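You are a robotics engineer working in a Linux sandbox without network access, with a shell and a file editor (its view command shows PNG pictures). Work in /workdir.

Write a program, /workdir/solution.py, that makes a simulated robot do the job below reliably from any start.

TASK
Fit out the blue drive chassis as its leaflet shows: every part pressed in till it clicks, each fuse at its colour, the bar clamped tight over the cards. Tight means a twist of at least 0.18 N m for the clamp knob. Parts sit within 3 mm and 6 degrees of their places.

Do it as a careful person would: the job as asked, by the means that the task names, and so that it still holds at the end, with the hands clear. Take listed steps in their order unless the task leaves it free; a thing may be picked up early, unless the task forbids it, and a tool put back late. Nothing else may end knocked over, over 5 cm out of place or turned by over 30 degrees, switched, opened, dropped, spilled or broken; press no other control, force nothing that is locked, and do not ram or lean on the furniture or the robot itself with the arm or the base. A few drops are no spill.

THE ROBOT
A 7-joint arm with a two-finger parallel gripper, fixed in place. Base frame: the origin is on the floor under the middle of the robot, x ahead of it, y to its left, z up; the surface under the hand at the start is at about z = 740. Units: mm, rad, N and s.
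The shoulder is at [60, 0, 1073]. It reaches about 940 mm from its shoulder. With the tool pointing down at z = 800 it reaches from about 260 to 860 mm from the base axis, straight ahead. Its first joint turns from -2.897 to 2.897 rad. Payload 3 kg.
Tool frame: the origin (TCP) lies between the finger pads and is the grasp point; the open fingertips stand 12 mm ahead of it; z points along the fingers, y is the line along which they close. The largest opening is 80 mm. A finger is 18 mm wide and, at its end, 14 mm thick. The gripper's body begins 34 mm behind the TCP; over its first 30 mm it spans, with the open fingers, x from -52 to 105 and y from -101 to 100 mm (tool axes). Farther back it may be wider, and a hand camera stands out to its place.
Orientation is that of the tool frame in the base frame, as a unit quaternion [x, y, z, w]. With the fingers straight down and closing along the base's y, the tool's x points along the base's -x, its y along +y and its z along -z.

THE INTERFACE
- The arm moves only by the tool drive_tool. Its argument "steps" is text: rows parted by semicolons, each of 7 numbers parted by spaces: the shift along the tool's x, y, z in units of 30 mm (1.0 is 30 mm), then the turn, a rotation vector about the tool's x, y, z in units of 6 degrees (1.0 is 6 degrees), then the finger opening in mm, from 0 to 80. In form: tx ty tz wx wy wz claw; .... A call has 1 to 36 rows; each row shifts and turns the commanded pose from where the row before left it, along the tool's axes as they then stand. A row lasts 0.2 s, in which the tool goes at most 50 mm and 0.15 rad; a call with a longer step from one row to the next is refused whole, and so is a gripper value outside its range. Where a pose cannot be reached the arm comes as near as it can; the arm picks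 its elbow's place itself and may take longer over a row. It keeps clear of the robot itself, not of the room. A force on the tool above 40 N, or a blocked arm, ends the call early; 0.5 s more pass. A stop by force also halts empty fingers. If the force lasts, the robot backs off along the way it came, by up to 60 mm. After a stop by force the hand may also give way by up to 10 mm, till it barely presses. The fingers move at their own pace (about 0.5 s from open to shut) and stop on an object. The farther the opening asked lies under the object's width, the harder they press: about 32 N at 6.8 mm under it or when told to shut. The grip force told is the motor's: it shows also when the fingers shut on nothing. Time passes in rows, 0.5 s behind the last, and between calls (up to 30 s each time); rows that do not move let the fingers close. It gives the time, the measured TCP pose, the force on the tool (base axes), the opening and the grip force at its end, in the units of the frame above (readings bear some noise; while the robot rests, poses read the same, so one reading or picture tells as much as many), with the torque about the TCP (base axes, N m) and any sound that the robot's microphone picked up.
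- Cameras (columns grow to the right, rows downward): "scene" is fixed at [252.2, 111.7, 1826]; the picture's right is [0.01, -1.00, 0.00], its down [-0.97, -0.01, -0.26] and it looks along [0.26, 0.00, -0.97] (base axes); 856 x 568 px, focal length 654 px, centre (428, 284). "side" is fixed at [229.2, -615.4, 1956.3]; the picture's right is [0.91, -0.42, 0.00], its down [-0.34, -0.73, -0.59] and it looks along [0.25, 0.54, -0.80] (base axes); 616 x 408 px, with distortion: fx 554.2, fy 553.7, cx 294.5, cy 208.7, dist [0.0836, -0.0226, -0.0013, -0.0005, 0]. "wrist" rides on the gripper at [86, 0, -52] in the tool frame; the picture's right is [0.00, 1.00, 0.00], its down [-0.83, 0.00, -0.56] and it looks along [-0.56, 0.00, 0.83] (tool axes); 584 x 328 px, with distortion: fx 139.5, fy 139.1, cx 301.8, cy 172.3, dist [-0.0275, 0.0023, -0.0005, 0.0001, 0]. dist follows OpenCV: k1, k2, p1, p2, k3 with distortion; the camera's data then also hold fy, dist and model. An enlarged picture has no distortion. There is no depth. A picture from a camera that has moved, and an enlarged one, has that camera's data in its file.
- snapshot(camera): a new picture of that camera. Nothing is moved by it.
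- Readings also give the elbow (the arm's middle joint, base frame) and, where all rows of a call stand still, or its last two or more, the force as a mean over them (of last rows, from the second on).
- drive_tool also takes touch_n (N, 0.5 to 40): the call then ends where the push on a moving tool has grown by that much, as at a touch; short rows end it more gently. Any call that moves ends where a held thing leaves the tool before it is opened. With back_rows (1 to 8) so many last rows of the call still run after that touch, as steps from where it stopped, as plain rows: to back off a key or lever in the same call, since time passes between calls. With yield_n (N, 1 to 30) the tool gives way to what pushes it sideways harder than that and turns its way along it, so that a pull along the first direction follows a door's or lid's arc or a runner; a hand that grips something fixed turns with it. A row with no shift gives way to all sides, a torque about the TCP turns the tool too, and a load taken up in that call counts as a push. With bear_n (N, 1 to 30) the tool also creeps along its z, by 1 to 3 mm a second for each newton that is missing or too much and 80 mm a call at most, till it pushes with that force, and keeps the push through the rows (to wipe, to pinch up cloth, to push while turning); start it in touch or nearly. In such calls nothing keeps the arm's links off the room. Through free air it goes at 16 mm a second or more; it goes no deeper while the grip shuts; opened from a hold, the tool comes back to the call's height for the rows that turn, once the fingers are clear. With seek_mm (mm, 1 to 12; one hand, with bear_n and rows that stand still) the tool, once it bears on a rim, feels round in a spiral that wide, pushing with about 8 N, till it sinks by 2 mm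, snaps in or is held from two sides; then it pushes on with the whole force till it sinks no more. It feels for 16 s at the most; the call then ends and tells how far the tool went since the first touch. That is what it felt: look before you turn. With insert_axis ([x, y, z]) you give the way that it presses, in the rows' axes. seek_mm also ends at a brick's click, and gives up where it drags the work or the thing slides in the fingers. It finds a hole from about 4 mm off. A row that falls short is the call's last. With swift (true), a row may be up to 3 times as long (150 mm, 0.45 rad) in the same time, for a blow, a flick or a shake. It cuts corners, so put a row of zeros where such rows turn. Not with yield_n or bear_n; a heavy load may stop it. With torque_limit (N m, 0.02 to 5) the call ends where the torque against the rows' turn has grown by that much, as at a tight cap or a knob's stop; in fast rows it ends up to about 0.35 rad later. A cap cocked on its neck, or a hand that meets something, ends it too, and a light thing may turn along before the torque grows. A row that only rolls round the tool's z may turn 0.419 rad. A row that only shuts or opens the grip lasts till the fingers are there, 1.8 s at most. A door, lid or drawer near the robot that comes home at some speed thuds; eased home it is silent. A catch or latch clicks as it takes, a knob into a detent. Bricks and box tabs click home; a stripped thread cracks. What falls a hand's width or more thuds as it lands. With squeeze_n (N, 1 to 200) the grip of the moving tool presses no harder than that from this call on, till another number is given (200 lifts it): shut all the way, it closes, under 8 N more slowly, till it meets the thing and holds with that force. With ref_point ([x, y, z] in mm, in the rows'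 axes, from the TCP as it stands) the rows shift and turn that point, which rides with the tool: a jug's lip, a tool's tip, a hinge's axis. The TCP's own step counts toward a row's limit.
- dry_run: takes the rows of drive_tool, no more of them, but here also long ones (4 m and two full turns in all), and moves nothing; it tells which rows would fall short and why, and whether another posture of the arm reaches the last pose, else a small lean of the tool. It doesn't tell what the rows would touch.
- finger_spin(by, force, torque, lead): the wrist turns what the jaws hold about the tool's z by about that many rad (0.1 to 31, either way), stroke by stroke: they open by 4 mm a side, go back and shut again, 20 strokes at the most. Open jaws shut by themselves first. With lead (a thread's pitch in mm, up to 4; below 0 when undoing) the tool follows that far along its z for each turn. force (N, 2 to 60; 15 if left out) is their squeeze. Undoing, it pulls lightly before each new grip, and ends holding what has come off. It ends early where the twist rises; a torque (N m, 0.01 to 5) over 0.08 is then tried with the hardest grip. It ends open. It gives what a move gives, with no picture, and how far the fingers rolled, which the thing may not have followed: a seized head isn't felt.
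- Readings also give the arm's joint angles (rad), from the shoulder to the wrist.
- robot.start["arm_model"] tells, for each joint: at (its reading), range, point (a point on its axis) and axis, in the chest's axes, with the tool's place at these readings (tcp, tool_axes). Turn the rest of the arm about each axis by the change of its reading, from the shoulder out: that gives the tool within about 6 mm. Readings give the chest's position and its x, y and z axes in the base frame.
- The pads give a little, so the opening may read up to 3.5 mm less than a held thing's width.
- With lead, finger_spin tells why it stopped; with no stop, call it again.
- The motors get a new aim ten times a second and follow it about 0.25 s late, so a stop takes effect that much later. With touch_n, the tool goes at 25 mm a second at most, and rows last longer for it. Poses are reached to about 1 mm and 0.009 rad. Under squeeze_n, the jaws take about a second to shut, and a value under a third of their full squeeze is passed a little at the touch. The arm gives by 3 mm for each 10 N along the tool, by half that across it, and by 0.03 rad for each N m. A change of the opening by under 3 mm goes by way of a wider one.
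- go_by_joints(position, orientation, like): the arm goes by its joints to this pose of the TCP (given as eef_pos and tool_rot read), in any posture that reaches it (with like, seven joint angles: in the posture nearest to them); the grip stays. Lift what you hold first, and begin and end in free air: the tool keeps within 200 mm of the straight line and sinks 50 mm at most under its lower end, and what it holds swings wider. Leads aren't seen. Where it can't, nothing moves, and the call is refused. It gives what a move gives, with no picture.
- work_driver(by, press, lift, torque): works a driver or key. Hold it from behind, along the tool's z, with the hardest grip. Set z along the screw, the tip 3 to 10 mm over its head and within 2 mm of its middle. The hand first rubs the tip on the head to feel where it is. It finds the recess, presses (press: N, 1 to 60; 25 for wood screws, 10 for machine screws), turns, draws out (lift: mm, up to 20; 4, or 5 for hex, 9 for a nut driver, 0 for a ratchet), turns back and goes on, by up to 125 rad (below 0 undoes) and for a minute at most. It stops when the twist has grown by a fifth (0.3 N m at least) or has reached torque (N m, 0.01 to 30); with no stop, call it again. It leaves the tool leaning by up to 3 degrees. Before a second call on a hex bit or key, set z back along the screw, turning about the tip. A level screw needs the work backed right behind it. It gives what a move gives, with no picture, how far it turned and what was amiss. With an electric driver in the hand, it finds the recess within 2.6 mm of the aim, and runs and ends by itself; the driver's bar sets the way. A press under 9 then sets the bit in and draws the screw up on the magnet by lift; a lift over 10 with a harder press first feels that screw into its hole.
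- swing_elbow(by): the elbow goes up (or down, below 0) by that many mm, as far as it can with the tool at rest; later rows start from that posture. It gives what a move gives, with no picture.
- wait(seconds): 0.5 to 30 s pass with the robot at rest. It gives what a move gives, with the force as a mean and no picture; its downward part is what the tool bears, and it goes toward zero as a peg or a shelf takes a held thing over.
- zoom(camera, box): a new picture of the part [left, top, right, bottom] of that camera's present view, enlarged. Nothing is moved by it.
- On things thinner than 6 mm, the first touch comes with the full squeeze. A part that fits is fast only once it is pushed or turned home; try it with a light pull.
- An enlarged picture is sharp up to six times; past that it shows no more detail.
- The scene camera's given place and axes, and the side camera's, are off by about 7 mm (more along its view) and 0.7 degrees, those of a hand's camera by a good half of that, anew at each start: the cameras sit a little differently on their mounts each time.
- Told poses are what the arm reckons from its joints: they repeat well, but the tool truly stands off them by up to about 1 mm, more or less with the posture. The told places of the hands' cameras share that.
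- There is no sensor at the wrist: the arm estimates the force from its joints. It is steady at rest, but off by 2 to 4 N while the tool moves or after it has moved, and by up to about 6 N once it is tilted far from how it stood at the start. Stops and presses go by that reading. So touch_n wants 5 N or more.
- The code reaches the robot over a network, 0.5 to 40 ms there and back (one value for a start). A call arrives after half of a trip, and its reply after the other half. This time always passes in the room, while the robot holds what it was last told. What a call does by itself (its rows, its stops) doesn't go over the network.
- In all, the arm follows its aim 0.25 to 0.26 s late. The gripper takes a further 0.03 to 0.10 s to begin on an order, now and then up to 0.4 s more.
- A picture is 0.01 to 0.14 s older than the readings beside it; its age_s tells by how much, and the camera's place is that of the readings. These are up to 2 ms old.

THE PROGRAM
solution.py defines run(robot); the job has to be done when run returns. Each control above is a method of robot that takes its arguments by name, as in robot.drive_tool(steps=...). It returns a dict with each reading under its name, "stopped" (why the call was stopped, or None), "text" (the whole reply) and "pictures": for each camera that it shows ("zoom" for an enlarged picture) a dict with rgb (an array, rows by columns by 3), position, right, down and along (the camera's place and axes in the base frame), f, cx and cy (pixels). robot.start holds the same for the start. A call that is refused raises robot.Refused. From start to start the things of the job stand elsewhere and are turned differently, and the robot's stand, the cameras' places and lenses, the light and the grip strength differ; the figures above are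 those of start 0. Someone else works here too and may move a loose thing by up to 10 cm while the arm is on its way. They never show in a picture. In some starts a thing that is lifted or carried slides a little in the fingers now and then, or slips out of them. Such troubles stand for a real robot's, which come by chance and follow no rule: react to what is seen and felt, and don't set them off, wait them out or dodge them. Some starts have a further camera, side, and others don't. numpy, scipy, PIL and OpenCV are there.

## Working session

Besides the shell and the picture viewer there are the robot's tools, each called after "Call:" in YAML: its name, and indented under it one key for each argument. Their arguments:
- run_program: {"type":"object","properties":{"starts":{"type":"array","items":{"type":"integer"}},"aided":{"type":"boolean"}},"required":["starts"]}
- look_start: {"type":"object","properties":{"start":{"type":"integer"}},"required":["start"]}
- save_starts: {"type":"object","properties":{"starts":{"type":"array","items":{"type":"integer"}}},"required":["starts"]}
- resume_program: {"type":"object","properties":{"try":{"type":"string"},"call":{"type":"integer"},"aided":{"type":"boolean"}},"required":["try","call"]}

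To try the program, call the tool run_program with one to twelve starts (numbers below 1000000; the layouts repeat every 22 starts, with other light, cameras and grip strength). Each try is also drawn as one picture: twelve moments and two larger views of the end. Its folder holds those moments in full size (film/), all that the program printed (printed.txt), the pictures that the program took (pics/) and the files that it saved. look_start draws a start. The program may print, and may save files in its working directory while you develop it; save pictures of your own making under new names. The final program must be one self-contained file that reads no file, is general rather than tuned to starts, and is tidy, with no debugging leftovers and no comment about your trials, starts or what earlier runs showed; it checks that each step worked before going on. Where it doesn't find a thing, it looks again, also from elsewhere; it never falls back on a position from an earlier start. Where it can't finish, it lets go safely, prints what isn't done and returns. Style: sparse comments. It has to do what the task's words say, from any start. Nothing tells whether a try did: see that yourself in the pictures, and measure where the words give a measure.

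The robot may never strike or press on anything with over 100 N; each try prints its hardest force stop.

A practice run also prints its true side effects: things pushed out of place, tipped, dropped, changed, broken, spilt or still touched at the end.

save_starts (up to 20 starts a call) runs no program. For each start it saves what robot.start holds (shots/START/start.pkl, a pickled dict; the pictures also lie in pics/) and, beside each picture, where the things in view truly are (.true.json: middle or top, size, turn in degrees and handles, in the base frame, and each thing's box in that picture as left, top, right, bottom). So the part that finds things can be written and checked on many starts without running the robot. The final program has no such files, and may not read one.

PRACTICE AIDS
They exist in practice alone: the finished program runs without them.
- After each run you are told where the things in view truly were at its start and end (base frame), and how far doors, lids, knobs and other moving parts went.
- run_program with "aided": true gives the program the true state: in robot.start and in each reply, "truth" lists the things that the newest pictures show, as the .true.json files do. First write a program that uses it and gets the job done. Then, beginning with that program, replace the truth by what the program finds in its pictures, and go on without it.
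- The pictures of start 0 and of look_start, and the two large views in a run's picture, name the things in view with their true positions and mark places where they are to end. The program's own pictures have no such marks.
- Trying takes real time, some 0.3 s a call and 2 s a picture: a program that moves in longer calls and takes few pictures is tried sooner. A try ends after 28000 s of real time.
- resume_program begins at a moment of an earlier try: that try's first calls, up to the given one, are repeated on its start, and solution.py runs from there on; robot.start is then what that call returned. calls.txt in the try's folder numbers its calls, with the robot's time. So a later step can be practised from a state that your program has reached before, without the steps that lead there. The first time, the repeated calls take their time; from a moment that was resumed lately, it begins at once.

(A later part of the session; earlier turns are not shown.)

```bash
cd /workdir; cat src/90_job* src/70_planner*
```

```text
# ---------------------------------------------------------------- the job

class Job:
    TURNS = (-45, -30, -20, -10, 10, 20, 30)

    def __init__(self, robot):
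        self.cell = Cell(robot)
        self.arm, self.scene = self.cell.arm, self.cell.scene
        self.finder, self.planner, self.hand = Finder(self.cell), Planner(self.cell), Hand(self.cell)
        self.done, self.shunned, self.wary = {}, [], True

    def to_do(self, kinds):
        return [i for i, (kind, _) in enumerate(SEATS) if kind in kinds and i not in self.done]

    def choose(self, kind, seat):
        """The plan for the next part to take, and that part; it may be one that is in the way."""
        loose = [part for part in self.scene.loose()
                 if not any(wanted is part.kind and other is not seat and sits_in(wanted, part.T, other) for wanted, other in SEATS)]
        blocking = [part for part in loose
                    if min(solid.outside(apply(part.T, part.kind.skin)).min() for solid in kind.shape.placed(seat)) < 2]
        parts = blocking or sorted((part for part in loose if part.kind is kind), key=lambda part: lean(part.T))
        best = None
        for turns, part in product(((0,), self.TURNS), parts):
            if best is None or best[0].cost > (3 if turns == (0,) else 46):
                plan = self.planner.plan(part, seat if part.kind is kind else None, turns, self.shunned)
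                best = (plan, part) if plan and (best is None or plan.cost < best[0].cost) else best
        for part, other in product(parts, loose):
            if best is None and other not in parts and norm(other.middle - part.middle) < 110:
                plan = self.planner.plan(other, None, (0,), self.shunned)
                best = plan and (plan, other)
        return best

    def fetch(self, part, plan):
        """Takes a part. The first time that it looks other than expected, it goes back to be examined anew."""
        note("plan", part.kind.name, part.middle, "cost", plan.cost, "home", plan.home, "tilt", steepness(plan.pick), "opening", plan.opening, plan.grasp[:3, 3])  #dbg
        self.shunned.append(plan.pick)
        self.hand.take(part, plan)
        _, clarity, _ = self.hand.inspect(part)
        if clarity < .47 and self.wary:
            self.wary, part.merit = False, 0
            self.hand.set_down(part, self.hand.way_back(part))
            raise Trouble(f"the {part.kind.name} did not sit in the fingers as expected")
        self.shunned.pop()

    def deliver(self, part, seat):
        """Carries the held part to its seat, or to a rest, and lets go; tells whether it went into the seat."""
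        pushes = 0
        for attempt in range(6):
            plan = self.planner.place(part, seat, Grasps(part.grasp[None], np.array([self.arm.width + .6]), np.zeros(1)))
            place = plan.place if plan else self.hand.way_back(part)
            note("deliver", plan and plan.cost, plan and plan.home, place[:3, 3], lean(place), steepness(place @ part.grasp))  #dbg
            self.cell.travel(self.hand.hover(part, place))
            picture, _, change = self.hand.inspect(part)
            if change > 3 and attempt < 4:
                continue
            if not (plan and plan.home):
                self.hand.set_down(part, place)
                return False
            if self.hand.push_in(part, self.chassis_in(picture, part) @ place):
                self.hand.let_go()
                return True
            self.arm.nudge((part.kind.sink + 5) * Z, 8)
            pushes += 1
            if pushes == 2:
                break
        part.merit = 0
        raise Trouble(f"the {part.kind.name} did not go in")

    def chassis_in(self, picture, held):
        """Where the picture has the chassis, which takes out the arm's error in this posture."""
        others = held.kind.shape.placed(picture.tool @ inv(held.grasp))
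        others += [solid for part in self.scene.parts if part.fitted for solid in part.solids]
        T, _ = fit(CHASSIS, np.eye(4), [picture], (1, 1, .6, .002, .002, .003), (2, 1.2, .8, .6), others)
        note("chassis", untwist(T) * (1, 1, 1, 57, 57, 57), agreement(CHASSIS, [T], [picture], others))  #dbg
        return T if agreement(CHASSIS, [T], [picture], others) > .3 else np.eye(4)

    def fasten(self, part, seat):
        """Makes a part fast that sits in its seat; tells whether that worked."""
        if part.kind is BAR:
            return (part.T - seat)[2, 3] < 2.5
        if part.kind is KNOB:
            tight = self.hand.tighten(seat, *self.planner.stroke(part, seat))
            return tight and self.hand.sees_at(part, seat, 1.5)
        return self.hand.press(seat) and (self.arm.snapped or self.hand.sees_at(part, seat, 2))

    def recover(self):
        """After a trouble, sets a held part down, or notes a lost one as such."""
        for _ in range(2):
            with suppress(Trouble):
                if self.cell.holds():
                    self.deliver(self.cell.load, None)
        with suppress(Trouble):
            if self.cell.holds():
                self.hand.feel_down(-self.arm.aim[2, 3] * Z, 8)
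                self.hand.let_go()
        if self.cell.load is not None:
            T = self.arm.tool @ inv(self.cell.load.grasp)
            fall = apply(T, self.cell.load.kind.shape.corners)[:, 2].min() - self.scene.ground().under(T[:3, 3])
            self.hand.release(shift(z=-max(fall, 0)) @ T)

    def fill(self, kind, seat):
        """Gets a part of the kind into the seat and makes it fast; returns it, or None."""
        self.wary, stuck = True, False
        for _ in range(14):
            if self.arm.reading["time_s"] > 2700: raise RuntimeError("too long")  #dbg
            try:
                self.finder.refresh(kind, seat)
                part = next((part for part in self.scene.loose(kind) if sits_in(kind, part.T, seat)), None)
                if part is None or stuck and kind is not KNOB:
                    plan, part = self.choose(kind, seat) or (None, None)
                    if part is None:
                        return None
                    self.fetch(part, plan)
                    stuck = False
                    if not self.deliver(part, seat if part.kind is kind else None):
                        continue
                    if kind in CLICKING and self.arm.snapped:
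                        return part
                    if kind not in CLICKING and not self.hand.sees_at(part, seat, 2.5 if kind is BAR else 10):
                        continue
                    part.T = seat
                stuck = True
                self.scene.doubt(part)
                if self.fasten(part, seat):
                    return part
            except Trouble as trouble:
                print(f"At {self.arm.reading['time_s']:.0f} s {trouble}.")
                note("TROUBLE", trouble)  #dbg
                self.recover()
        return None

    def complete(self, i):
        part = self.fill(*SEATS[i])
        if part:
            part.T, part.fitted, part.doubted = SEATS[i][1], True, False
            self.done[i] = part
            note("DONE", part.kind.name, time.process_time())  #dbg

    def mend(self):
        """After a part was heard to pop out, presses all of them home again."""
        self.arm.popped = False
        for i, part in list(self.done.items()):
            with suppress(Trouble):
                if part.kind in CLICKING and (part.kind not in CARDS or self.to_do([BAR])) and not self.hand.press(part.T):
                    self.done.pop(i).fitted = False
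                    self.scene.doubt(part)
                    self.complete(i)

    def work(self):
        self.cell.find_chassis()
        self.finder.take_stock()
        for stage, needs in ((CLICKING, []), ([BAR], CARDS), ([KNOB], [BAR])):
            for i in 2 * self.to_do(stage):
                if i not in self.done and not self.to_do(needs):
                    self.complete(i)
                for _ in range(3):
                    if self.arm.popped:
                        self.mend()

    def withdraw(self):
        self.recover()
        with suppress(Trouble):
            self.cell.travel(shift(-170, 0, 260) @ DOWN)


def run(robot):
    job = Job(robot)
    try:
        job.work()
    except Trouble as trouble:
        print(f"Stopped: {trouble}.")
    except Exception: traceback.print_exc()  #dbg
    job.withdraw()
    left = ", ".join(SEATS[i][0].name for i in job.to_do(CLICKING + [BAR, KNOB]))
    print(f"Not fitted: {left}." if left else "The chassis is fitted out.")
    pickle.dump(dict(frame=job.arm.frame, lens=job.arm.lens, mount=job.arm.mount, shots=SHOTS, inhand=INHAND, clutter=job.scene.clutter[::4, ::4], fix={k: v[1] for k, v in job.scene.fixtures.items()}, parts=[(p.kind.name, p.T, p.merit) for p in job.scene.parts]), open("state.pkl", "wb"))  #dbg
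    print("cpu", round(time.process_time()), "MB", resource.getrusage(0).ru_maxrss // 1000)  #dbg
    open("log.txt", "w").write("\n".join(LOG))  #dbg
# ---------------------------------------------------------------- choosing grasps and places

STEEPEST, DETOUR, KNOB_OPENING = 56, 9., 37
PROUD = {BLOCK: 7.5, KNOB: 5.5}


@dataclass
class Grasps:
    """Tool poses in a part's frame, the width that each must span, and the risk in each."""
    poses: np.ndarray
    widths: np.ndarray
    risks: np.ndarray

    def __getitem__(self, which):
        return Grasps(self.poses[which], self.widths[which], self.risks[which])

    def thinned(self):
        """The indices of a few of the best grasps from each direction."""
        families = {}
        for i in np.argsort(self.risks):
            families.setdefault(tuple(self.poses[i, :3, :3].round(2).ravel()), []).append(i)
        return np.array([i for members in families.values() for i in members[:7:3]][:600])


@lru_cache(None)
def grasps_of(kind):
    """All the ways to have both pads on the body and nothing else against the hand."""
    pad = grid(-8, 9, -5, 11, 1).reshape(-1, 3)[:, (0, 2, 1)]
    offsets = np.array([shift(x, 0, z) for x in range(-10, 11, 2) for z in range(-22, 3)])
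    holds = np.concatenate([turn(Y, angle) @ DOWN @ offsets for angle in range(-180, 180, 5)])
    x, _, z = np.moveaxis(apply(holds, pad).astype(np.float32), -1, 0)
    (length, width, height), overall = kind.size, -kind.shape.corners[:, 2].min()
    sides = [(shift(*kind.middle), 9 if kind.round else length, height, width, 0)]
    if not kind.round and kind is not BAR:
        sides.append((shift(*kind.middle) @ turn(Z, 90), width, height, length, 2.5))
    if kind in SMALL_PARTS and not kind.round:
        sides.append((shift(z=-overall / 2) @ turn(X, 90), length, width, overall, 5))
    rows = []
    for side, (frame, breadth, depth, span, risk) in enumerate(sides):
        touching = (abs(x) <= breadth / 2) & (abs(z) <= depth / 2)
        area = touching.sum(1) + 1e-3
        risks = risk + 2 * np.maximum(min(200, .9 * area.max()) / area - 1, 0)
        risks += .2 * abs((x * touching).sum(1) / area) + .02 * abs(holds[:, 0, 3])
        firm = (area > 35) & ((side < 2) | (np.hypot(abs(x) - 5, z).min(1) < .8))
        poses, risks = frame @ holds[firm], risks[firm]
        across, along, ahead = np.moveaxis(apply(inv(poses), kind.skin[::2]), -1, 0)
        clear = ~((abs(across) < 10) & (abs(along) > span / 2 + .5) & (ahead < 13) | (abs(across) < 25) & (ahead < -30)).any(1)
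        rows += [(turn(Z, yaw) @ poses[clear] @ turn(Z, roll), np.full(clear.sum(), span), risks[clear])
                 for yaw in range(0, 180 if kind.round else 1, 36) for roll in (0, 180)]
    return Grasps(*(np.concatenate(column) for column in zip(*rows)))


def spans(part, tools):
    """How wide the fingers have to be to pass the body."""
    x, y, z = np.moveaxis(apply(inv(tools) @ part.T, part.kind.shape.solids[0].skin(5)), -1, 0)
    return 2 * (abs(y) * ((abs(x) < 12) & (z < 15))).max(-1)


def steepness(tools):
    return 180 - lean(tools)


def approach(tool):
    """The way up and out of a grasp, between the pads."""
    return unit(Z - tool[2, 1] * tool[:3, 1])


@dataclass
class Plan:
    """Place is the part's pose where it is let go; pick is the tool's pose where it is taken."""
    cost: float
    index: int
    place: np.ndarray
    home: bool
    grasp: np.ndarray = None
    pick: np.ndarray = None
    span: float = 0.
    opening: float = 0.


class Planner:
    """Finds the safest way to a seat: straight there, or by way of a rest for a better grasp."""

    def __init__(self, cell):
        self.cell, self.scene = cell, cell.scene
        self.least = {}

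    def hazard(self, ground, tools, openings, care=1.):
        """For each tool pose, the risk of touching something or falling short, and the fingers' spare room."""
        slack = self.cell.arm.linkage.slack(self.cell.arm.frame @ tools)
        room, risk = np.full(len(tools), -1), np.full(len(tools), np.inf)
        for opening in np.unique(openings.round()):
            same = (openings.round() == opening) & (slack > 3)
            room[same] = ground.finger_room(tools[same], opening)
        palm = ground.palm_room(tools[room >= 0])
        risk[room >= 0] = np.where(palm < 1, np.inf, np.interp(palm, Ground.MARGINS, (0, 12, 6, 3, 1.2, .4, 0)))
        risk += care * np.interp(room, Ground.MARGINS, (7, 4, 2, 1.2, .5, .2, 0)) + np.interp(slack, (3, 10, 30), (4, 1, 0))
        return risk, room

    def free_spots(self, ground, near):
        room = cv2.distanceTransform((ground.height < 1).astype(np.uint8), cv2.DIST_L2, 3)
        points = grid(-330, -140, -300, 300, 10).reshape(-1, 3)
        merit = np.minimum(room.take(ground.cells(points)), 110) - .06 * norm(points - near, axis=1)
        for _ in range(3):
            spot = points[merit.argmax()]
            merit[norm(points - spot, axis=1) < 70] = -np.inf
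            yield spot

    def holders(self, part):
        """Empty places that keep a part upright, as poses of its body's bottom."""
        tray, rack = self.scene.place_of("tray"), self.scene.place_of("rack")
        places = []
        if part.kind in FUSES and tray is not None:
            places = [tray @ shift(x, y, TRAY_TOP) for x, y in TRAY_POCKETS]
        if part.kind in CARDS and rack is not None:
            places = [rack @ shift(0, k * RACK_PITCH, RACK_CARD_TOP - part.kind.size[2]) for k in range(-2, 3)]
        others = [solid for other in self.scene.parts if other is not part for solid in other.solids]
        return [T for T in places if all(solid.outside(T[:3, 3]) > 12 for solid in others)]

    def rests(self, part, ground):
        """Poses in which to set a part down for another grasp, and what each costs."""
        kind, rests = part.kind, []
        for holder, yaw in product(self.holders(part), (0, 180)):
            for angle in (0, 5, -5, 9, -9, 13, -13) if kind in FUSES else (0,):
                T = holder @ turn(Z, yaw) @ shift(z=.08 * abs(angle)) @ turn(X, angle) @ shift(z=kind.size[2])
                rests.append((T, DETOUR + (angle / 8) ** 2))
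        ways = [(Z, 1 if kind.steady else 5, kind.steady), (-Z, 6, 0)]
        ways += [(up, 3.5, 12) for up in (Y, -Y)] + [(up, 4, 6) for up in (X, -X)]
        spots = list(self.free_spots(ground, part.middle))
        for up, detours, slack in [] if kind in CARDS and rests else ways:
            leans = [(X, 0)] + [(axis, share * slack) for axis in (X, Y) for share in (-1, -.5, .5, 1) if slack]
            for axis, angle in leans:
                T = turn(axis, angle) @ upright_on(up) @ shift(*-kind.middle)
                T = shift(z=-apply(T, kind.shape.corners)[:, 2].min()) @ T
                cost = detours * DETOUR + 2.5 * (angle / (slack or 1)) ** 2
                rests += [(shift(*spot) @ turn(Z, yaw) @ T, cost + .3 * rank)
                          for rank, spot in enumerate(spots) for yaw in range(0, 360, 30)]
        return (np.array(column) for column in zip(*rests))

    def can_right(self, kind, T, ground):
        """Whether the hand would have room for the steep grasp that stands the part up from this pose."""
        tool = shift(*apply(T, kind.middle) * (1, 1, 0) + 17 * Z) @ turn(Z, heading(T[:3, 2])) @ turn(Y, 46) @ DOWN
        return abs(T[2, 2]) > .8 or (ground.hand_room(shift(z=6) @ tool[None], 40)[0] >= 3
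                                     and self.cell.can_hold(tool, ground) is not None)

    def pair(self, kind, grasps, places, costs, ground, home, usable, bound=99.):
        """The best of the grasps with the best of the places, if they cost less than the bound."""
        raised = shift(z=PROUD.get(kind, 4.) if home else 0) @ places
        tilts = np.degrees(np.arccos(np.clip(-places[:, 2, :3] @ grasps.poses[:, :3, 2].T, -1, 1)))
        i, j = np.nonzero(tilts < STEEPEST)
        palms = apply(grasps.poses, PALM.corners[:40])
        above = np.einsum("nk,npk->np", raised[i, 2, :3], palms[j]).min(1) + raised[i, 2, 3] > 1
        i, j = i[above], j[above]
        floors = costs[i] + grasps.risks[j] + (tilts[i, j] / (10 if home else 35)) ** 2
        order, best = np.argsort(floors)[:30000], None
        for first in range(0, len(order), 600):
            batch = order[first:first + 600]
            if floors[batch[0]] > bound:
                break
            tools = raised[i[batch]] @ grasps.poses[j[batch]]
            totals = floors[batch] + self.hazard(ground, tools, grasps.widths[j[batch]] + 2.4, .4 if home else 1)[0]
            totals += abs(np.arctan2(tools[:, 1, 0], -tools[:, 0, 0])) / (1 if home else 7)
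            for k in np.argsort(totals)[:60]:
                place, index = places[i[batch[k]]], j[batch[k]]
                if totals[k] < bound and usable(index) and self.cell.can_hold(tools[k], ground) is not None:
                    if self.can_right(kind, place, ground):
                        best, bound = Plan(totals[k], index, place, home, grasps.poses[index]), totals[k]
        return best

    def homeward(self, kind, seat, grasps, ground, usable):
        """The best way into the seat; its cost is counted from that of the ideal grasp."""
        period = 36 if kind.round else 180 if kind.symmetric else 360
        seats = np.array([seat @ turn(Z, yaw) for yaw in range(0, 360, period)])
        key = seat.tobytes()
        if key not in self.least:
            ideal = self.pair(kind, grasps_of(kind), seats[:1], np.zeros(1), ground, True, lambda index: True)
            self.least[key] = ideal.cost if ideal else 0
        return self.pair(kind, grasps, seats, np.full(len(seats), -self.least[key]), ground, True, usable)

    def place(self, part, seat, grasps, usable=lambda index: True):
        """The best of the grasps, and where to let go with it."""
        ground = self.scene.ground(part)
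        plan = None if seat is None else self.homeward(part.kind, seat, grasps, ground, usable)
        if plan is None or plan.cost > DETOUR + grasps.risks.min():
            few = grasps.thinned()
            detour = self.pair(part.kind, grasps[few], *self.rests(part, ground), ground, False,
                               lambda index: usable(few[index]), plan.cost if plan else 99)
            if detour:
                plan, detour.index = detour, few[detour.index]
        return plan

    def stroke(self, knob, seat):
        """The hold on a knob at the start of a stroke, as upright as reach allows, and the stroke's angle."""
        ground, yaws = self.scene.ground(knob), np.arange(150, -151, -6)
        for tilt in (0, 12, 20, 28, 36):
            level = 6 * np.cos(np.radians(tilt)) + 9 * np.sin(np.radians(tilt)) - 13
            holds = np.array([shift(z=level) @ turn(Z, yaw) @ turn(Y, -tilt) @ DOWN @ shift(z=-6) for yaw in yaws])
            risks, _ = self.hazard(ground, seat @ holds, np.full(len(yaws), KNOB_OPENING))
            joints = [self.cell.can_hold(tool, ground) for tool in shift(z=24) @ seat @ holds]
            risks += [np.inf if angles is None or abs(angles[6]) > 2.6 else .3 * abs(angles[6]) for angles in joints]
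            for sweep in (156, 120, 96):
                worst = np.lib.stride_tricks.sliding_window_view(risks, sweep // 6 + 1).max(1)
                if worst.min() < 9:
                    note("stroke plan", tilt, sweep, yaws[worst.argmin()], worst.min())  #dbg
                    return holds[worst.argmin()], sweep
        raise Trouble("a knob was out of reach for turning")

    def plan(self, part, seat, turns=(0,), shunned=()):
        """How to take a part and where to let it go. The closing fingers may level it, or turn it by these angles."""
        ground = self.scene.ground(part)
        up = np.eye(3)[abs(part.T[2, :3]).argmax()]
        levelling = swing(part.T[:3, :3] @ up * np.sign(part.T[2, :3] @ up), Z)
        rows = []
        for nudge in [np.radians(angle) * Z for angle in turns] + [levelling] * int(norm(levelling) > .03):
            nudged, grasps = shift(*part.middle) @ spin(nudge) @ shift(*-part.middle) @ part.T, grasps_of(part.kind)
            grasps = grasps[grasps.poses[:, :3, 2] @ nudged[2, :3] < -np.cos(np.radians(STEEPEST))]
            grasps = grasps[ground.under(apply(nudged @ grasps.poses, 12 * Z)) < apply(nudged @ grasps.poses, 12 * Z)[:, 2]]
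            tools = nudged @ grasps.poses
            widths = spans(part, tools) if nudge.any() else grasps.widths
            risks, room = self.hazard(ground, tools, widths + 3)
            risks += grasps.risks + (steepness(tools) / 35) ** 2 + 12 * norm(nudge) + 15 * abs(tools[:, 2, 1])
            for tool in shunned:
                risks += 8 * (abs(tools - tool)[:, :3, :3].max((1, 2)) < .2) * (norm((tools - tool)[:, :3, 3], axis=1) < 12)
            columns = grasps.poses, grasps.widths, risks, tools, widths + 3 + np.clip(room, 0, 9)
            rows.append([column[np.isfinite(risks)] for column in columns])
        *columns, tools, openings = (np.concatenate(column) for column in zip(*rows))

        @lru_cache(None)
        def usable(i):
            way_in = np.array([shift(*approach(tools[i]) * back) @ tools[i] for back in (6, 15, 30)])
            return ground.finger_room(way_in, openings[i]).min() >= 0 and self.cell.can_hold(tools[i], ground) is not None

        plan = self.place(part, seat, Grasps(*columns), usable) if len(tools) else None
        if plan:
            plan.pick, plan.span, plan.opening = tools[plan.index], columns[1][plan.index], openings[plan.index]
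        return plan
```

```bash
cd /workdir; cat src/20_models* src/35_parts* src/50_arm*
```

```text
# ---------------------------------------------------------------- the kit and the hand

ROW_X, CAGE_X, SOCKET_TOP, BOARD_TOP, GUIDE_TOP = -56.5, 41.5, 23., 12.4, 57.3
CARD_YS, FUSE_YS, RELAY_YS = (64, 32, 0, -32, -64), (125, 98, 71), (33, -12)
BLOCK_YS, POST_YS, POST_TOP, STUD_TOP = (-48, -102, -75, -129), (112.2, -112.2), 100.5, 121.4
TRAY_TOP, RACK_TOP, RACK_PITCH, RACK_CARD_TOP = 17.5, 26., 30., 90.
TRAY_POCKETS = [(3, y) for y in (-57, -19, 19, 57)]


def chassis_shape():
    s = Shape(3.)
    s.box(-96.9, 0, 2.75, 299.1, 0, 22, edges="top side")
    s.box(96.9, 0, 2.75, 299.1, 0, 50, edges="top side")
    s.box(0, 0, 196.6, 299.1, 0, BOARD_TOP, edges="")
    s.print_on_top(oblong(0, 0, 191.1, 293.6), BOARD_TOP)
    for side in (-1, 1):
        low, high = sorted((side * 149.55, side * 146.8))
        s.prism([(0, -98.3), (0, 98.3), (50, 98.3), (22, -98.3)], low, high, axis=1, edges="")
        for y in (low, high):
            s.mark([(-98.3, y, 22), (98.3, y, 50)], Z, False)
        s.box(71.3, side * 157.8, 30, 16.4, 0, 3, edges="")
        s.prism(ring(71.3, side * 158.5, 6, 8), 3, 9, edges="")
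        s.box(CAGE_X + side * 42.2, 0, 2.8, 149.2, BOARD_TOP, GUIDE_TOP, edges="top side foot")
        s.box(CAGE_X + side * 37, 0, 7.4, 149.2, BOARD_TOP, GUIDE_TOP - .5, edges="")
        for y in (-48, -16, 16, 48):
            s.print_on_top(oblong(CAGE_X + side * 35.9, y, 5.4, 23.1), GUIDE_TOP)
    for y in POST_YS:
        s.prism(ring(CAGE_X, y, 6.3, 6), BOARD_TOP, POST_TOP, edges="top")
        s.prism(ring(CAGE_X, y, 3, 8), POST_TOP, STUD_TOP, edges="")
    for y in CARD_YS:
        s.box(CAGE_X, y, 66, 9.9, BOARD_TOP, SOCKET_TOP, edges="top")
        s.mark([(-2.1, y + dy, z) for dy, z in oblong(0, 44.5, 19.8, 8.4)], -X)
    for y in FUSE_YS:
        s.box(ROW_X, y, 34.8, 15, BOARD_TOP, SOCKET_TOP, edges="top side foot", bevel=.5)
        s.mark([(x, y + dy, BOARD_TOP) for x, dy in oblong(-17.3, 0, 10, 24.3)], Z, False)
        for dx in (-8, 8):
            s.print_on_top(oblong(ROW_X + dx, y, 10.2, 3.8), SOCKET_TOP - .3)
    for y in RELAY_YS:
        s.box(ROW_X, y, 31.8, 31.8, BOARD_TOP, SOCKET_TOP, edges="top foot", bevel=.5)
        for dy in (-8, 8):
            s.print_on_top(oblong(ROW_X, y + dy, 26.1, 3.8), SOCKET_TOP - .3)
    for y in BLOCK_YS:
        s.box(ROW_X, y, 35.1, 15.1, BOARD_TOP, SOCKET_TOP + .2, edges="top", bevel=.3)
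        s.print_on_top(oblong(ROW_X, y, 29.4, 9.5), SOCKET_TOP)
    return s


def tray_shape():
    s = Shape(3.)
    s.box(0, 0, 198, 150, 0, TRAY_TOP, edges="top", bevel=.5)
    holes = [oblong(-71.3, y, 26.4, 3.15) for y in (-46, 0, 46)]
    holes += [oblong(x, y, 28.4, 8.25) for x, y in TRAY_POCKETS]
    holes += [oblong(78, y, 22.3, 19) for y in (-35, 35)]
    for hole in holes:
        s.print_on_top(hole, TRAY_TOP)
    return s


def rack_shape():
    s = Shape(3.)
    s.box(0, 0, 92, 156, 0, RACK_TOP, edges="top", bevel=.5)
    for k in range(-2, 3):
        s.print_on_top(oblong(0, k * RACK_PITCH, 78, 3), RACK_TOP)
    return s


def leaflet_shape():
    s = Shape(3.)
    s.prism([(0, 0), (0, 250), (420, 250), (420, 242)], -210.5, 210.5, axis=1, edges="")
    s.mark([(115, -210.5, 200), (0, -210.5, 0), (0, 210.5, 0), (115, 210.5, 200)], unit(np.array([-1, 0, .58])), False)
    return s


def rests_shape():
    s = Shape()
    for x in (-80, 80):
        s.box(x, 0, 11, 37, -20, -8)
    return s


def wall_shape():
    s = Shape()
    s.box(400, 0, 180, 1500, 0, 900)
    return s


def add_blade(shape, x, y, width, top, tip):
    a, b = x - width / 2, x + width / 2
    outline = [(top, a), (top, b), (tip + 2.2, b), (tip, b - 1.5), (tip, a + 1.5), (tip + 2.2, a)]
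    shape.prism(outline, y - .75, y + .75, axis=1, edges="top bottom")


def fuse_shape():
    s = Shape()
    s.box(0, 0, 28.8, 8.9, -21.5, 0, bevel=.7)
    for x in (-8, 8):
        add_blade(s, x, 0, 8.3, -21.5, -31.5)
    return s


def relay_shape():
    s = Shape()
    s.box(0, 0, 27.8, 27.8, -26, 0, bevel=1.2)
    for x, y in product((-7.2, 7.2), (-8, 8)):
        add_blade(s, x, y, 6.7, -26, -35.5)
    return s


def block_shape():
    s = Shape()
    s.box(0, 0, 30.9, 13, -18.8, 0, bevel=.8)
    s.box(0, 0, 27, 7.1, -28, -18.8, edges="side bottom")
    for x in (-11.4, -3.8, 3.8, 11.4):
        s.print_on_top(ring(x, 0, 2.7, 8), .2)
        for side in (-1, 1):
            s.mark([(u, side * 6.5, z) for u, z in oblong(x, -8.9, 4.5, 6.2)], side * Y)
    return s


def knob_shape():
    s = Shape()
    s.prism(ring(0, 0, 14.5, 10), -12, 0, edges="top bottom")
    s.prism(ring(0, 0, 8, 10), -17, -12, edges="bottom")
    s.print_on_top(ring(0, 0, 3, 12), 0)
    s.mark([(x, y, -17) for x, y in ring(0, 0, 3, 12)], -Z)
    return s


def bar_shape():
    s = Shape(3.)
    s.box(0, 0, 248, 20, -8, 0, edges="top bottom")
    for x in POST_YS:
        s.print_on_top(ring(x, 0, 3.8, 16), 0)
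    return s


def card_shape(heat_sink):
    s = Shape()
    s.box(0, 0, 40, 11.8, -18.3, 0, bevel=1.2)
    s.box(0, 0, 76, 2.1, -76, -16)
    s.box(-11.3, 0, 36.5, 2.1, -84, -76, edges="bottom")
    if heat_sink:
        s.box(0, -6, 28, 10, -50, -24, edges="top")
    return s


@lru_cache(None)
def finger_shape(opening):
    s = Shape()
    for side in (-1, 1):
        profile = [(0, 12), (14, 12), (14, -4), (26, -24), (26, -34), (0, -34)]
        for part in (profile[:3] + [(0, -4)], [(0, -4)] + profile[2:]):
            s.prism([(side * (opening / 2 + y), z) for y, z in part], -9, 9, axis=0, edges="")
    return s


def palm_shape():
    s = Shape()
    s.prism([(-34, -20), (-34, 20), (-60, 30), (-100, 30), (-100, -30), (-60, -30)], -101, 101, axis=1)
    s.box(-42, 0, 24, 60, -100, -45)
    s.prism([(-45, 97), (-66, 111), (-82, 90), (-60, 74)], -24, 24, axis=1)
    s.box(58, 0, 60, 48, -90, -64)
    s.prism(ring(0, 0, 48, 12), -290, -100)
    return s


CHASSIS, TRAY, RACK = chassis_shape(), tray_shape(), rack_shape()
LEAFLET, RESTS, WALL, PALM = leaflet_shape(), rests_shape(), wall_shape(), palm_shape()


# ---------------------------------------------------------------- kinds of parts

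def upright_on(up):
    """The rotation that brings a direction of a part to the top."""
    up = unit(np.array(up, float))
    return spin(swing(up, Z)) if up[2] > -.999 else turn(X, 180)


@dataclass(eq=False)
class Kind:
    """Size is that of the body, which the fingers may hold; sink is how deep it enters a holder.

    Set down upright on the level, it rights itself from a lean of up to steady degrees.
    """
    name: str
    shape: Shape
    colours: tuple
    size: tuple
    sink: float = 0.
    marks: tuple = ()
    steady: float = 0.
    blades: bool = False
    round: bool = False
    symmetric: bool = True

    @cached_property
    def middle(self):
        return np.array([0, 0, -self.size[2] / 2])

    @cached_property
    def skin(self):
        return np.concatenate([solid.skin(5) for solid in self.shape.solids])

    @cached_property
    def outline(self):
        """A few samples of the coloured edges, for the coarse search."""
        points, along, first, second, _ = self.shape.samples
        bare = (points[:, 2] < -self.size[2] - .1) & self.blades
        keep = np.flatnonzero((first != second).any(1) & ~bare)
        keep = keep[np.linspace(0, len(keep) - 1, 72).astype(int)]
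        return points[keep] - self.middle, along[keep], first[keep], second[keep]

    @cached_property
    def attitudes(self):
        """Ways to stand, lie or lean on the level, with the body's middle over the origin."""
        angles = np.radians(np.arange(0, 181, 15))
        ups = [(np.sin(a), 0, np.cos(a)) for a in angles]
        if not self.round:
            ups += [(0, np.sin(a), np.cos(a)) for a in angles[1:-1]] + list(product((1,), (-1, 1), (-1, 1)))
            ups += [(np.cos(a), np.sin(a), 0) for a in angles[1:-1] if abs(np.cos(a)) > .1]
        if not self.symmetric:
            ups += [(-x, -y, z) for x, y, z in ups if np.hypot(x, y) > .1]
        poses = []
        for up in ups:
            T = upright_on(up) @ shift(*-self.middle)
            T = shift(z=-apply(T, self.shape.corners)[:, 2].min()) @ T
            period = 360 if abs(up[2]) < .999 or not self.symmetric else 36 if self.round else 180
            poses += [turn(Z, yaw) @ T for yaw in range(0, period, 10)]
        return np.array(poses)

    @cached_property
    def lookalikes(self):
        """The turns about the body's middle that leave its outline much the same."""
        turns = [np.eye(4), turn(X, 180)] + ([] if self.symmetric else [turn(Z, 180), turn(Y, 180)])
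        if np.ptp(self.size) < 3:
            turns = [a @ b for a in turns + [turn(axis, way) for axis in (X, Y) for way in (90, -90)]
                     for b in (np.eye(4), turn(Z, 90))]
        return [shift(*self.middle) @ T @ shift(*-self.middle) for T in turns]

    @cached_property
    def faces(self):
        """Points on the body's faces, their normals, and whether they lie on print or holes."""
        half, points, normals = np.array(self.size) / 2, [], []
        for axis, side in product(range(3), (-1, 1)):
            spans = [[side * h] if i == axis else np.linspace(2 - h, h - 2, int(h * 1.3)) for i, h in enumerate(half)]
            face = np.array(list(product(*spans))) + self.middle
            points.append(face)
            normals.append(np.tile(side * np.eye(3)[axis], (len(face), 1)))
        points, normals = np.concatenate(points), np.concatenate(normals)
        flush = abs(self.shape.solids[0].outside(points - 1.5 * normals) + 1.5) < .6
        points, normals = points[flush], normals[flush]
        marked = np.zeros(len(points), bool)
        for centre, size in self.marks:
            marked |= (abs(points - centre) <= np.array(size) / 2).all(1)
        return points, normals, marked


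FUSES = [Kind(f"{colour} fuse", fuse_shape(), (colour,), (28.8, 8.9, 21.5), 10, [((0, 0, 0), (9, 5, 1))], blades=True)
         for colour in ("yellow", "green", "orange")]
RELAY = Kind("relay", relay_shape(), ("dark",), (27.8, 27.8, 26), 9.5,
             [((x, 0, 0), (4.6, 18, 1)) for x in (-3.7, 3.7)], steady=12, blades=True)
BLOCK = Kind("terminal block", block_shape(), ("green",), (30.9, 13, 18.8), 9.2,
             [((x, 0, z), size) for x in (-11.4, -3.8, 3.8, 11.4) for z, size in ((0, (5, 5, 1)), (-8.9, (4.5, 14, 6.2)))],
             steady=5)
KNOB = Kind("knob", knob_shape(), ("dark",), (27.6, 27.6, 12), 13, [((0, 0, 0), (5.5, 5.5, 1))], steady=15, round=True)
BAR = Kind("bar", bar_shape(), (), (248, 20, 8), 24, steady=10)
MAIN_CARD = Kind("main card", card_shape(False), ("red", "green"), (40, 11.8, 18.3), 42, symmetric=False)
AXIS_CARD = Kind("axis card", card_shape(True), ("blue", "green"), (40, 11.8, 18.3), 42, symmetric=False)
CARDS, SMALL_PARTS = [MAIN_CARD, AXIS_CARD], [*FUSES, RELAY, BLOCK, KNOB]
CLICKING = [*CARDS, *FUSES, RELAY, BLOCK]

SEATS = [(kind, shift(CAGE_X, y, 99)) for kind, y in zip([MAIN_CARD] + 4 * [AXIS_CARD], CARD_YS)]
SEATS += [(kind, shift(ROW_X, y, 45.4)) for kind, y in zip(FUSES, FUSE_YS)]
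SEATS += [(RELAY, shift(ROW_X, y, 49)) for y in RELAY_YS] + [(BLOCK, shift(ROW_X, y, 42)) for y in BLOCK_YS]
SEATS += [(BAR, shift(CAGE_X, 0, 108.4) @ turn(Z, 90))] + [(KNOB, shift(CAGE_X, y, 125.3)) for y in POST_YS]


@dataclass(eq=False)
class Part:
    """A part at pose T; while it is held, grasp is the tool's pose in its frame."""
    kind: Kind
    T: np.ndarray
    merit: float = 0.
    fitted: bool = False
    doubted: bool = False
    grasp: np.ndarray = None

    @property
    def middle(self):
        return apply(self.T, self.kind.middle)

    @property
    def levels(self):
        return apply(self.T, self.kind.shape.corners)[:, 2]

    @property
    def solids(self):
        return self.kind.shape.placed(self.T)


def sits_in(kind, T, seat, proud=10.):
    """Whether a part at this pose is in the seat, standing no prouder than that."""
    x, y, z = (T - seat)[:3, 3]
    along = T[:3, 0] @ seat[:3, 0]
    aligned = kind.round or (abs(along) if kind.symmetric else along) > .99
    return aligned and np.hypot(x, y) < (4 if kind.round else 2.5) and -6 < z < proud and lean(T) < (1 if kind is BAR else 6)


# ---------------------------------------------------------------- the arm

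class Linkage:
    """The arm's joints, to foresee what it can reach and where its links will be."""

    def __init__(self, start):
        model = start["arm_model"]
        chest = pose(np.transpose(start["chest axes"]), start["chest position"])
        self.rest = np.array(model["at"])
        self.low, self.high = np.transpose(model["range"])
        self.points = apply(chest, model["point"])
        self.axes = unit(np.array(model["axis"]) @ chest[:3, :3].T)
        self.tool = chest @ pose(Rotation.from_matrix(np.transpose(model["tool_axes"])).as_matrix(), model["tcp"])
        wrist = apply(inv(self.tool), self.points[5])
        self.wrist_depth, self.wrist_radius = -wrist[2], norm(wrist[:2])
        stretched = [self.forward(np.r_[self.rest[:3], bend, self.rest[4:]])[1] for bend in np.arange(.2, .9, .05)]
        self.reach = max(norm(points[5] - points[1]) for points in stretched)

    def slack(self, tools):
        """How much reach the arm has to spare, at best, in poses in the base frame."""
        way = apply(tools, -self.wrist_depth * Z) - self.points[1]
        along = (way * tools[:, :3, 2]).sum(1)
        return self.reach - np.hypot(along, np.sqrt((way ** 2).sum(1) - along ** 2) - self.wrist_radius)

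    def forward(self, joints):
        turns = Rotation.from_rotvec(self.axes * (joints - self.rest)[:, None]).as_matrix()
        links = pose(turns, self.points - np.einsum("nij,nj->ni", turns, self.points))
        for i in range(1, 7):
            links[i] = links[i - 1] @ links[i]
        points = np.einsum("nij,nj->ni", links[:, :3, :3], self.points) + links[:, :3, 3]
        return links[6] @ self.tool, points, np.einsum("nij,nj->ni", links[:, :3, :3], self.axes)

    def elbow_up(self, target):
        """Rough joint angles for a pose in the base frame."""
        azimuth, middle = np.arctan2(target[1, 3], target[0, 3]), (self.low[6] + self.high[6]) / 2
        roll = middle + wrap(azimuth - np.radians(bearing(target)[1]) - middle)
        return np.array([azimuth, .5, 0, 1.7, 0, .9, roll])

    def must_unwind(self, joints, start, target):
        """Whether the short way round from start to target would run the last joint into its stop."""
        first, last = self.elbow_up(start), self.elbow_up(target)
        yaw = wrap(np.radians(bearing(target)[1] - bearing(start)[1]))
        return abs(joints[6] + last[0] - first[0] - yaw - last[6]) > np.pi

    def solve(self, target, joints=None, rounds=12):
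        """Joint angles for a pose in the base frame, or None; with no joints given, elbow up."""
        centring = .3 if joints is None else 0
        if joints is None:
            joints, rounds = self.elbow_up(target), 30
        for _ in range(rounds):
            tool, points, axes = self.forward(joints)
            error = np.r_[(target - tool)[:3, 3] / 300, untwist(target @ inv(tool))[3:]]
            if norm(error) < .002:
                return joints
            rates = np.vstack([np.cross(axes, tool[:3, 3] - points).T / 300, axes.T])
            back = rates.T @ inv(rates @ rates.T + 1e-3 * np.eye(6))
            wish = np.array([0, 0, -centring * joints[2], 0, 0, 0, 0])
            step = back @ error + min(1, 20 * norm(error)) * (wish - back @ rates @ wish)
            joints = joints + step * min(1, .4 / abs(step).max())
            joints = np.clip(joints, self.low + (.08, .08, .08, .42, .08, .1, .1), self.high - .1)
        return None

    def balls(self, joints):
        """Centres and radii of spheres round the wrist and the forearm."""
        _, points, axes = self.forward(joints)
        places = [(0, 0, 62), (90, 0, 60), (85, 90, 52), (70, 170, 55), (0, 260, 68)]
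        return [(points[5] + side * axes[5] - back * axes[4], radius) for side, back, radius in places]


def bearing(T):
    """A tool pose as its swing away from straight down and its yaw in degrees."""
    tilt = swing(-Z, T[:3, 2])
    return tilt, heading(-(spin(-tilt) @ T)[:3, 0])


def between(A, B, mm=42., degrees=7.5, long_way=False):
    """Poses from A (left out) to B, a row apart at the most."""
    (tilt_a, yaw_a), (tilt_b, yaw_b) = bearing(A), bearing(B)
    yaw = (yaw_b - yaw_a + 180) % 360 - 180
    yaw -= 360 * np.sign(yaw) * long_way
    way = (B - A)[:3, 3]
    count = int(max(norm(way) / mm, (abs(yaw) + np.degrees(norm(tilt_b - tilt_a))) / degrees)) + 1
    return [shift(*(A[:3, 3] + t * way)) @ spin(tilt_a + t * (tilt_b - tilt_a)) @ turn(Z, yaw_a + t * yaw) @ DOWN
            for t in np.arange(1, count + 1) / count]


class Arm:
    """Drives the robot in the chassis frame and keeps track of the commanded pose."""

    def __init__(self, robot):
        self.robot, self.reading = robot, robot.start
        self.linkage = Linkage(robot.start)
        self.camera = Picture(robot.start["pictures"]["wrist"])
        self.frame, self.lens = np.eye(4), np.eye(4)
        self.aim = self.tool
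        self.mount = inv(self.tool) @ self.camera.told
        self.opening = self.width
        self.snapped, self.popped = False, False

    @property
    def tool(self):
        rotation = Rotation.from_quat(self.reading["tool_rot"]).as_matrix()
        return inv(self.frame) @ pose(rotation, self.reading["eef_pos"])

    @property
    def width(self):
        return self.reading["gripper_width"]

    @property
    def force(self):
        return np.array(self.reading["ft_force"])

    @property
    def joints(self):
        return np.array(self.reading["joint angles"])

    def set_frame(self, frame, lens):
        self.aim = inv(frame) @ self.frame @ self.aim
        self.frame, self.lens = frame, lens

    def take(self, reply):
        self.reading = reply
        self.snapped |= any(sound in reply["text"] for sound in ("snap", "click"))
        self.popped |= "pop" in reply["text"]
        extra = [l for l in reply["text"].split("\n") if not l.startswith(("time_s", "eef_pos", "tool_rot", "ft_", "mean force", "gripper_", "joint", "elbow", "chest"))]  #dbg
        LOG.append(f"{reply['time_s']} {self.tool[:3, 3]} tilt {np.degrees(bearing(self.tool)[0][:2])} yaw {bearing(self.tool)[1]:.1f} err {(self.tool - self.aim)[:3, 3]} F {reply['ft_force']} Tz {reply['ft_torque'][2]} w {self.width} {reply['gripper_force']} q {reply['joint angles']} {' '.join(extra)}")  #dbg
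        return reply["stopped"]

    def drive(self, path, **options):
        """Goes through the poses, one row each, and tells why it stopped early, if it did."""
        for first in range(0, len(path), 36):
            start, rows = self.aim, []
            for target in path[first:first + 36]:
                step = untwist(inv(self.aim) @ target)
                rows.append([*step[:3] / 30, *np.degrees(step[3:]) / 6, self.opening])
                self.aim = target
            steps = ";".join(" ".join(f"{value:.5f}" for value in row) for row in rows)
            try:
                stopped = self.take(self.robot.drive_tool(steps=steps, **options))
            except self.robot.Refused as refusal:
                self.aim = start
                raise Trouble(f"a move was refused ({refusal})")
            if not stopped and "out of reach" in self.reading["text"] and self.miss(self.aim) > 3:
                stopped = "stopped at the end of its reach"
            if stopped:
                way = unit((self.aim - start)[:3, 3])
                on_line = shift(*way * (way @ (self.tool - self.aim)[:3, 3])) @ self.aim
                self.aim = on_line if "row's line" in stopped and np.allclose(start[:3, :3], self.aim[:3, :3]) else self.tool
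                return stopped
        return None

    def miss(self, target):
        """How far the tool is from a pose; a degree counts as a mm."""
        way = untwist(inv(target) @ self.tool)
        return norm(np.r_[way[:3], np.degrees(way[3:])])

    def resync(self):
        """In free air, draws the reckoned command towards the measured pose, allowing for friction."""
        way = untwist(inv(self.aim) @ self.tool)
        self.aim = self.aim @ twist(np.r_[.35 * way[:3], unit(way[3:]) * max(0, norm(way[3:]) - .009)])

    def raise_elbow(self):
        if abs(self.joints[2]) > .3:
            with suppress(self.robot.Refused):
                self.take(self.robot.swing_elbow(by=150))

    def turn_shoulder(self):
        """Takes up the usual posture for the present pose; the arm is less exact in its mirror image."""
        goal = self.frame @ self.aim
        like = self.linkage.solve(goal)
        if like is not None:
            with suppress(self.robot.Refused):
                orientation = Rotation.from_matrix(goal[:3, :3]).as_quat().tolist()
                if self.take(self.robot.go_by_joints(position=goal[:3, 3].tolist(), orientation=orientation, like=like.tolist())):
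                    self.aim = self.tool

    def move(self, target, mm=42., **options):
        return self.drive(between(self.aim, target, mm), **options)

    def nudge(self, way, mm=42., **options):
        return self.move(shift(*way) @ self.aim, mm, **options)

    def grip(self, opening, **options):
        self.opening = float(np.clip(opening, 0, 80))
        return self.drive([self.aim] * 2, **options)

    def settle(self, target, tip=(0, 0, 0), within=.3, degrees=.5):
        """Brings a point of the tool exactly to its place, against the joints' friction."""
        for _ in range(7):
            miss = apply(target, tip) - apply(self.tool, tip)
            twisted = untwist(inv(self.tool) @ target)[3:]
            straight = np.degrees(norm(twisted)) < degrees
            if norm(miss * (1, 1, .5)) < within and straight or norm((self.tool - self.aim)[:3, 3]) > 3:
                return
            turned = self.aim if straight else self.aim @ shift(*tip) @ spin(.6 * twisted) @ inv(shift(*tip))
            if self.move(shift(*.6 * miss * min(1, 5 / norm(miss))) @ turned):
                return

    def photograph(self, point, zoom):
        """An enlarged picture of the hand camera, round a point."""
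        self.camera.T = self.tool @ self.mount @ self.lens
        half = self.camera.size / 2 / zoom
        middle = np.clip(self.camera.project(np.asarray(point, float)), half, self.camera.size - half)
        box = [round(float(value), 1) for value in (*middle - half, *middle + half)]
        picture = Picture(self.robot.zoom(camera="wrist", box=box)["pictures"]["zoom"])
        picture.T = inv(self.frame) @ picture.told @ self.lens
        picture.tool = picture.T @ inv(self.mount @ self.lens)
        picture.hand = finger_shape(round(self.width)).placed(picture.tool) + PALM.placed(picture.tool)[:1]
        picture.number = len(SHOTS); SHOTS.append((picture.told, picture.T, picture.tool, self.width))  #dbg
        return picture
```

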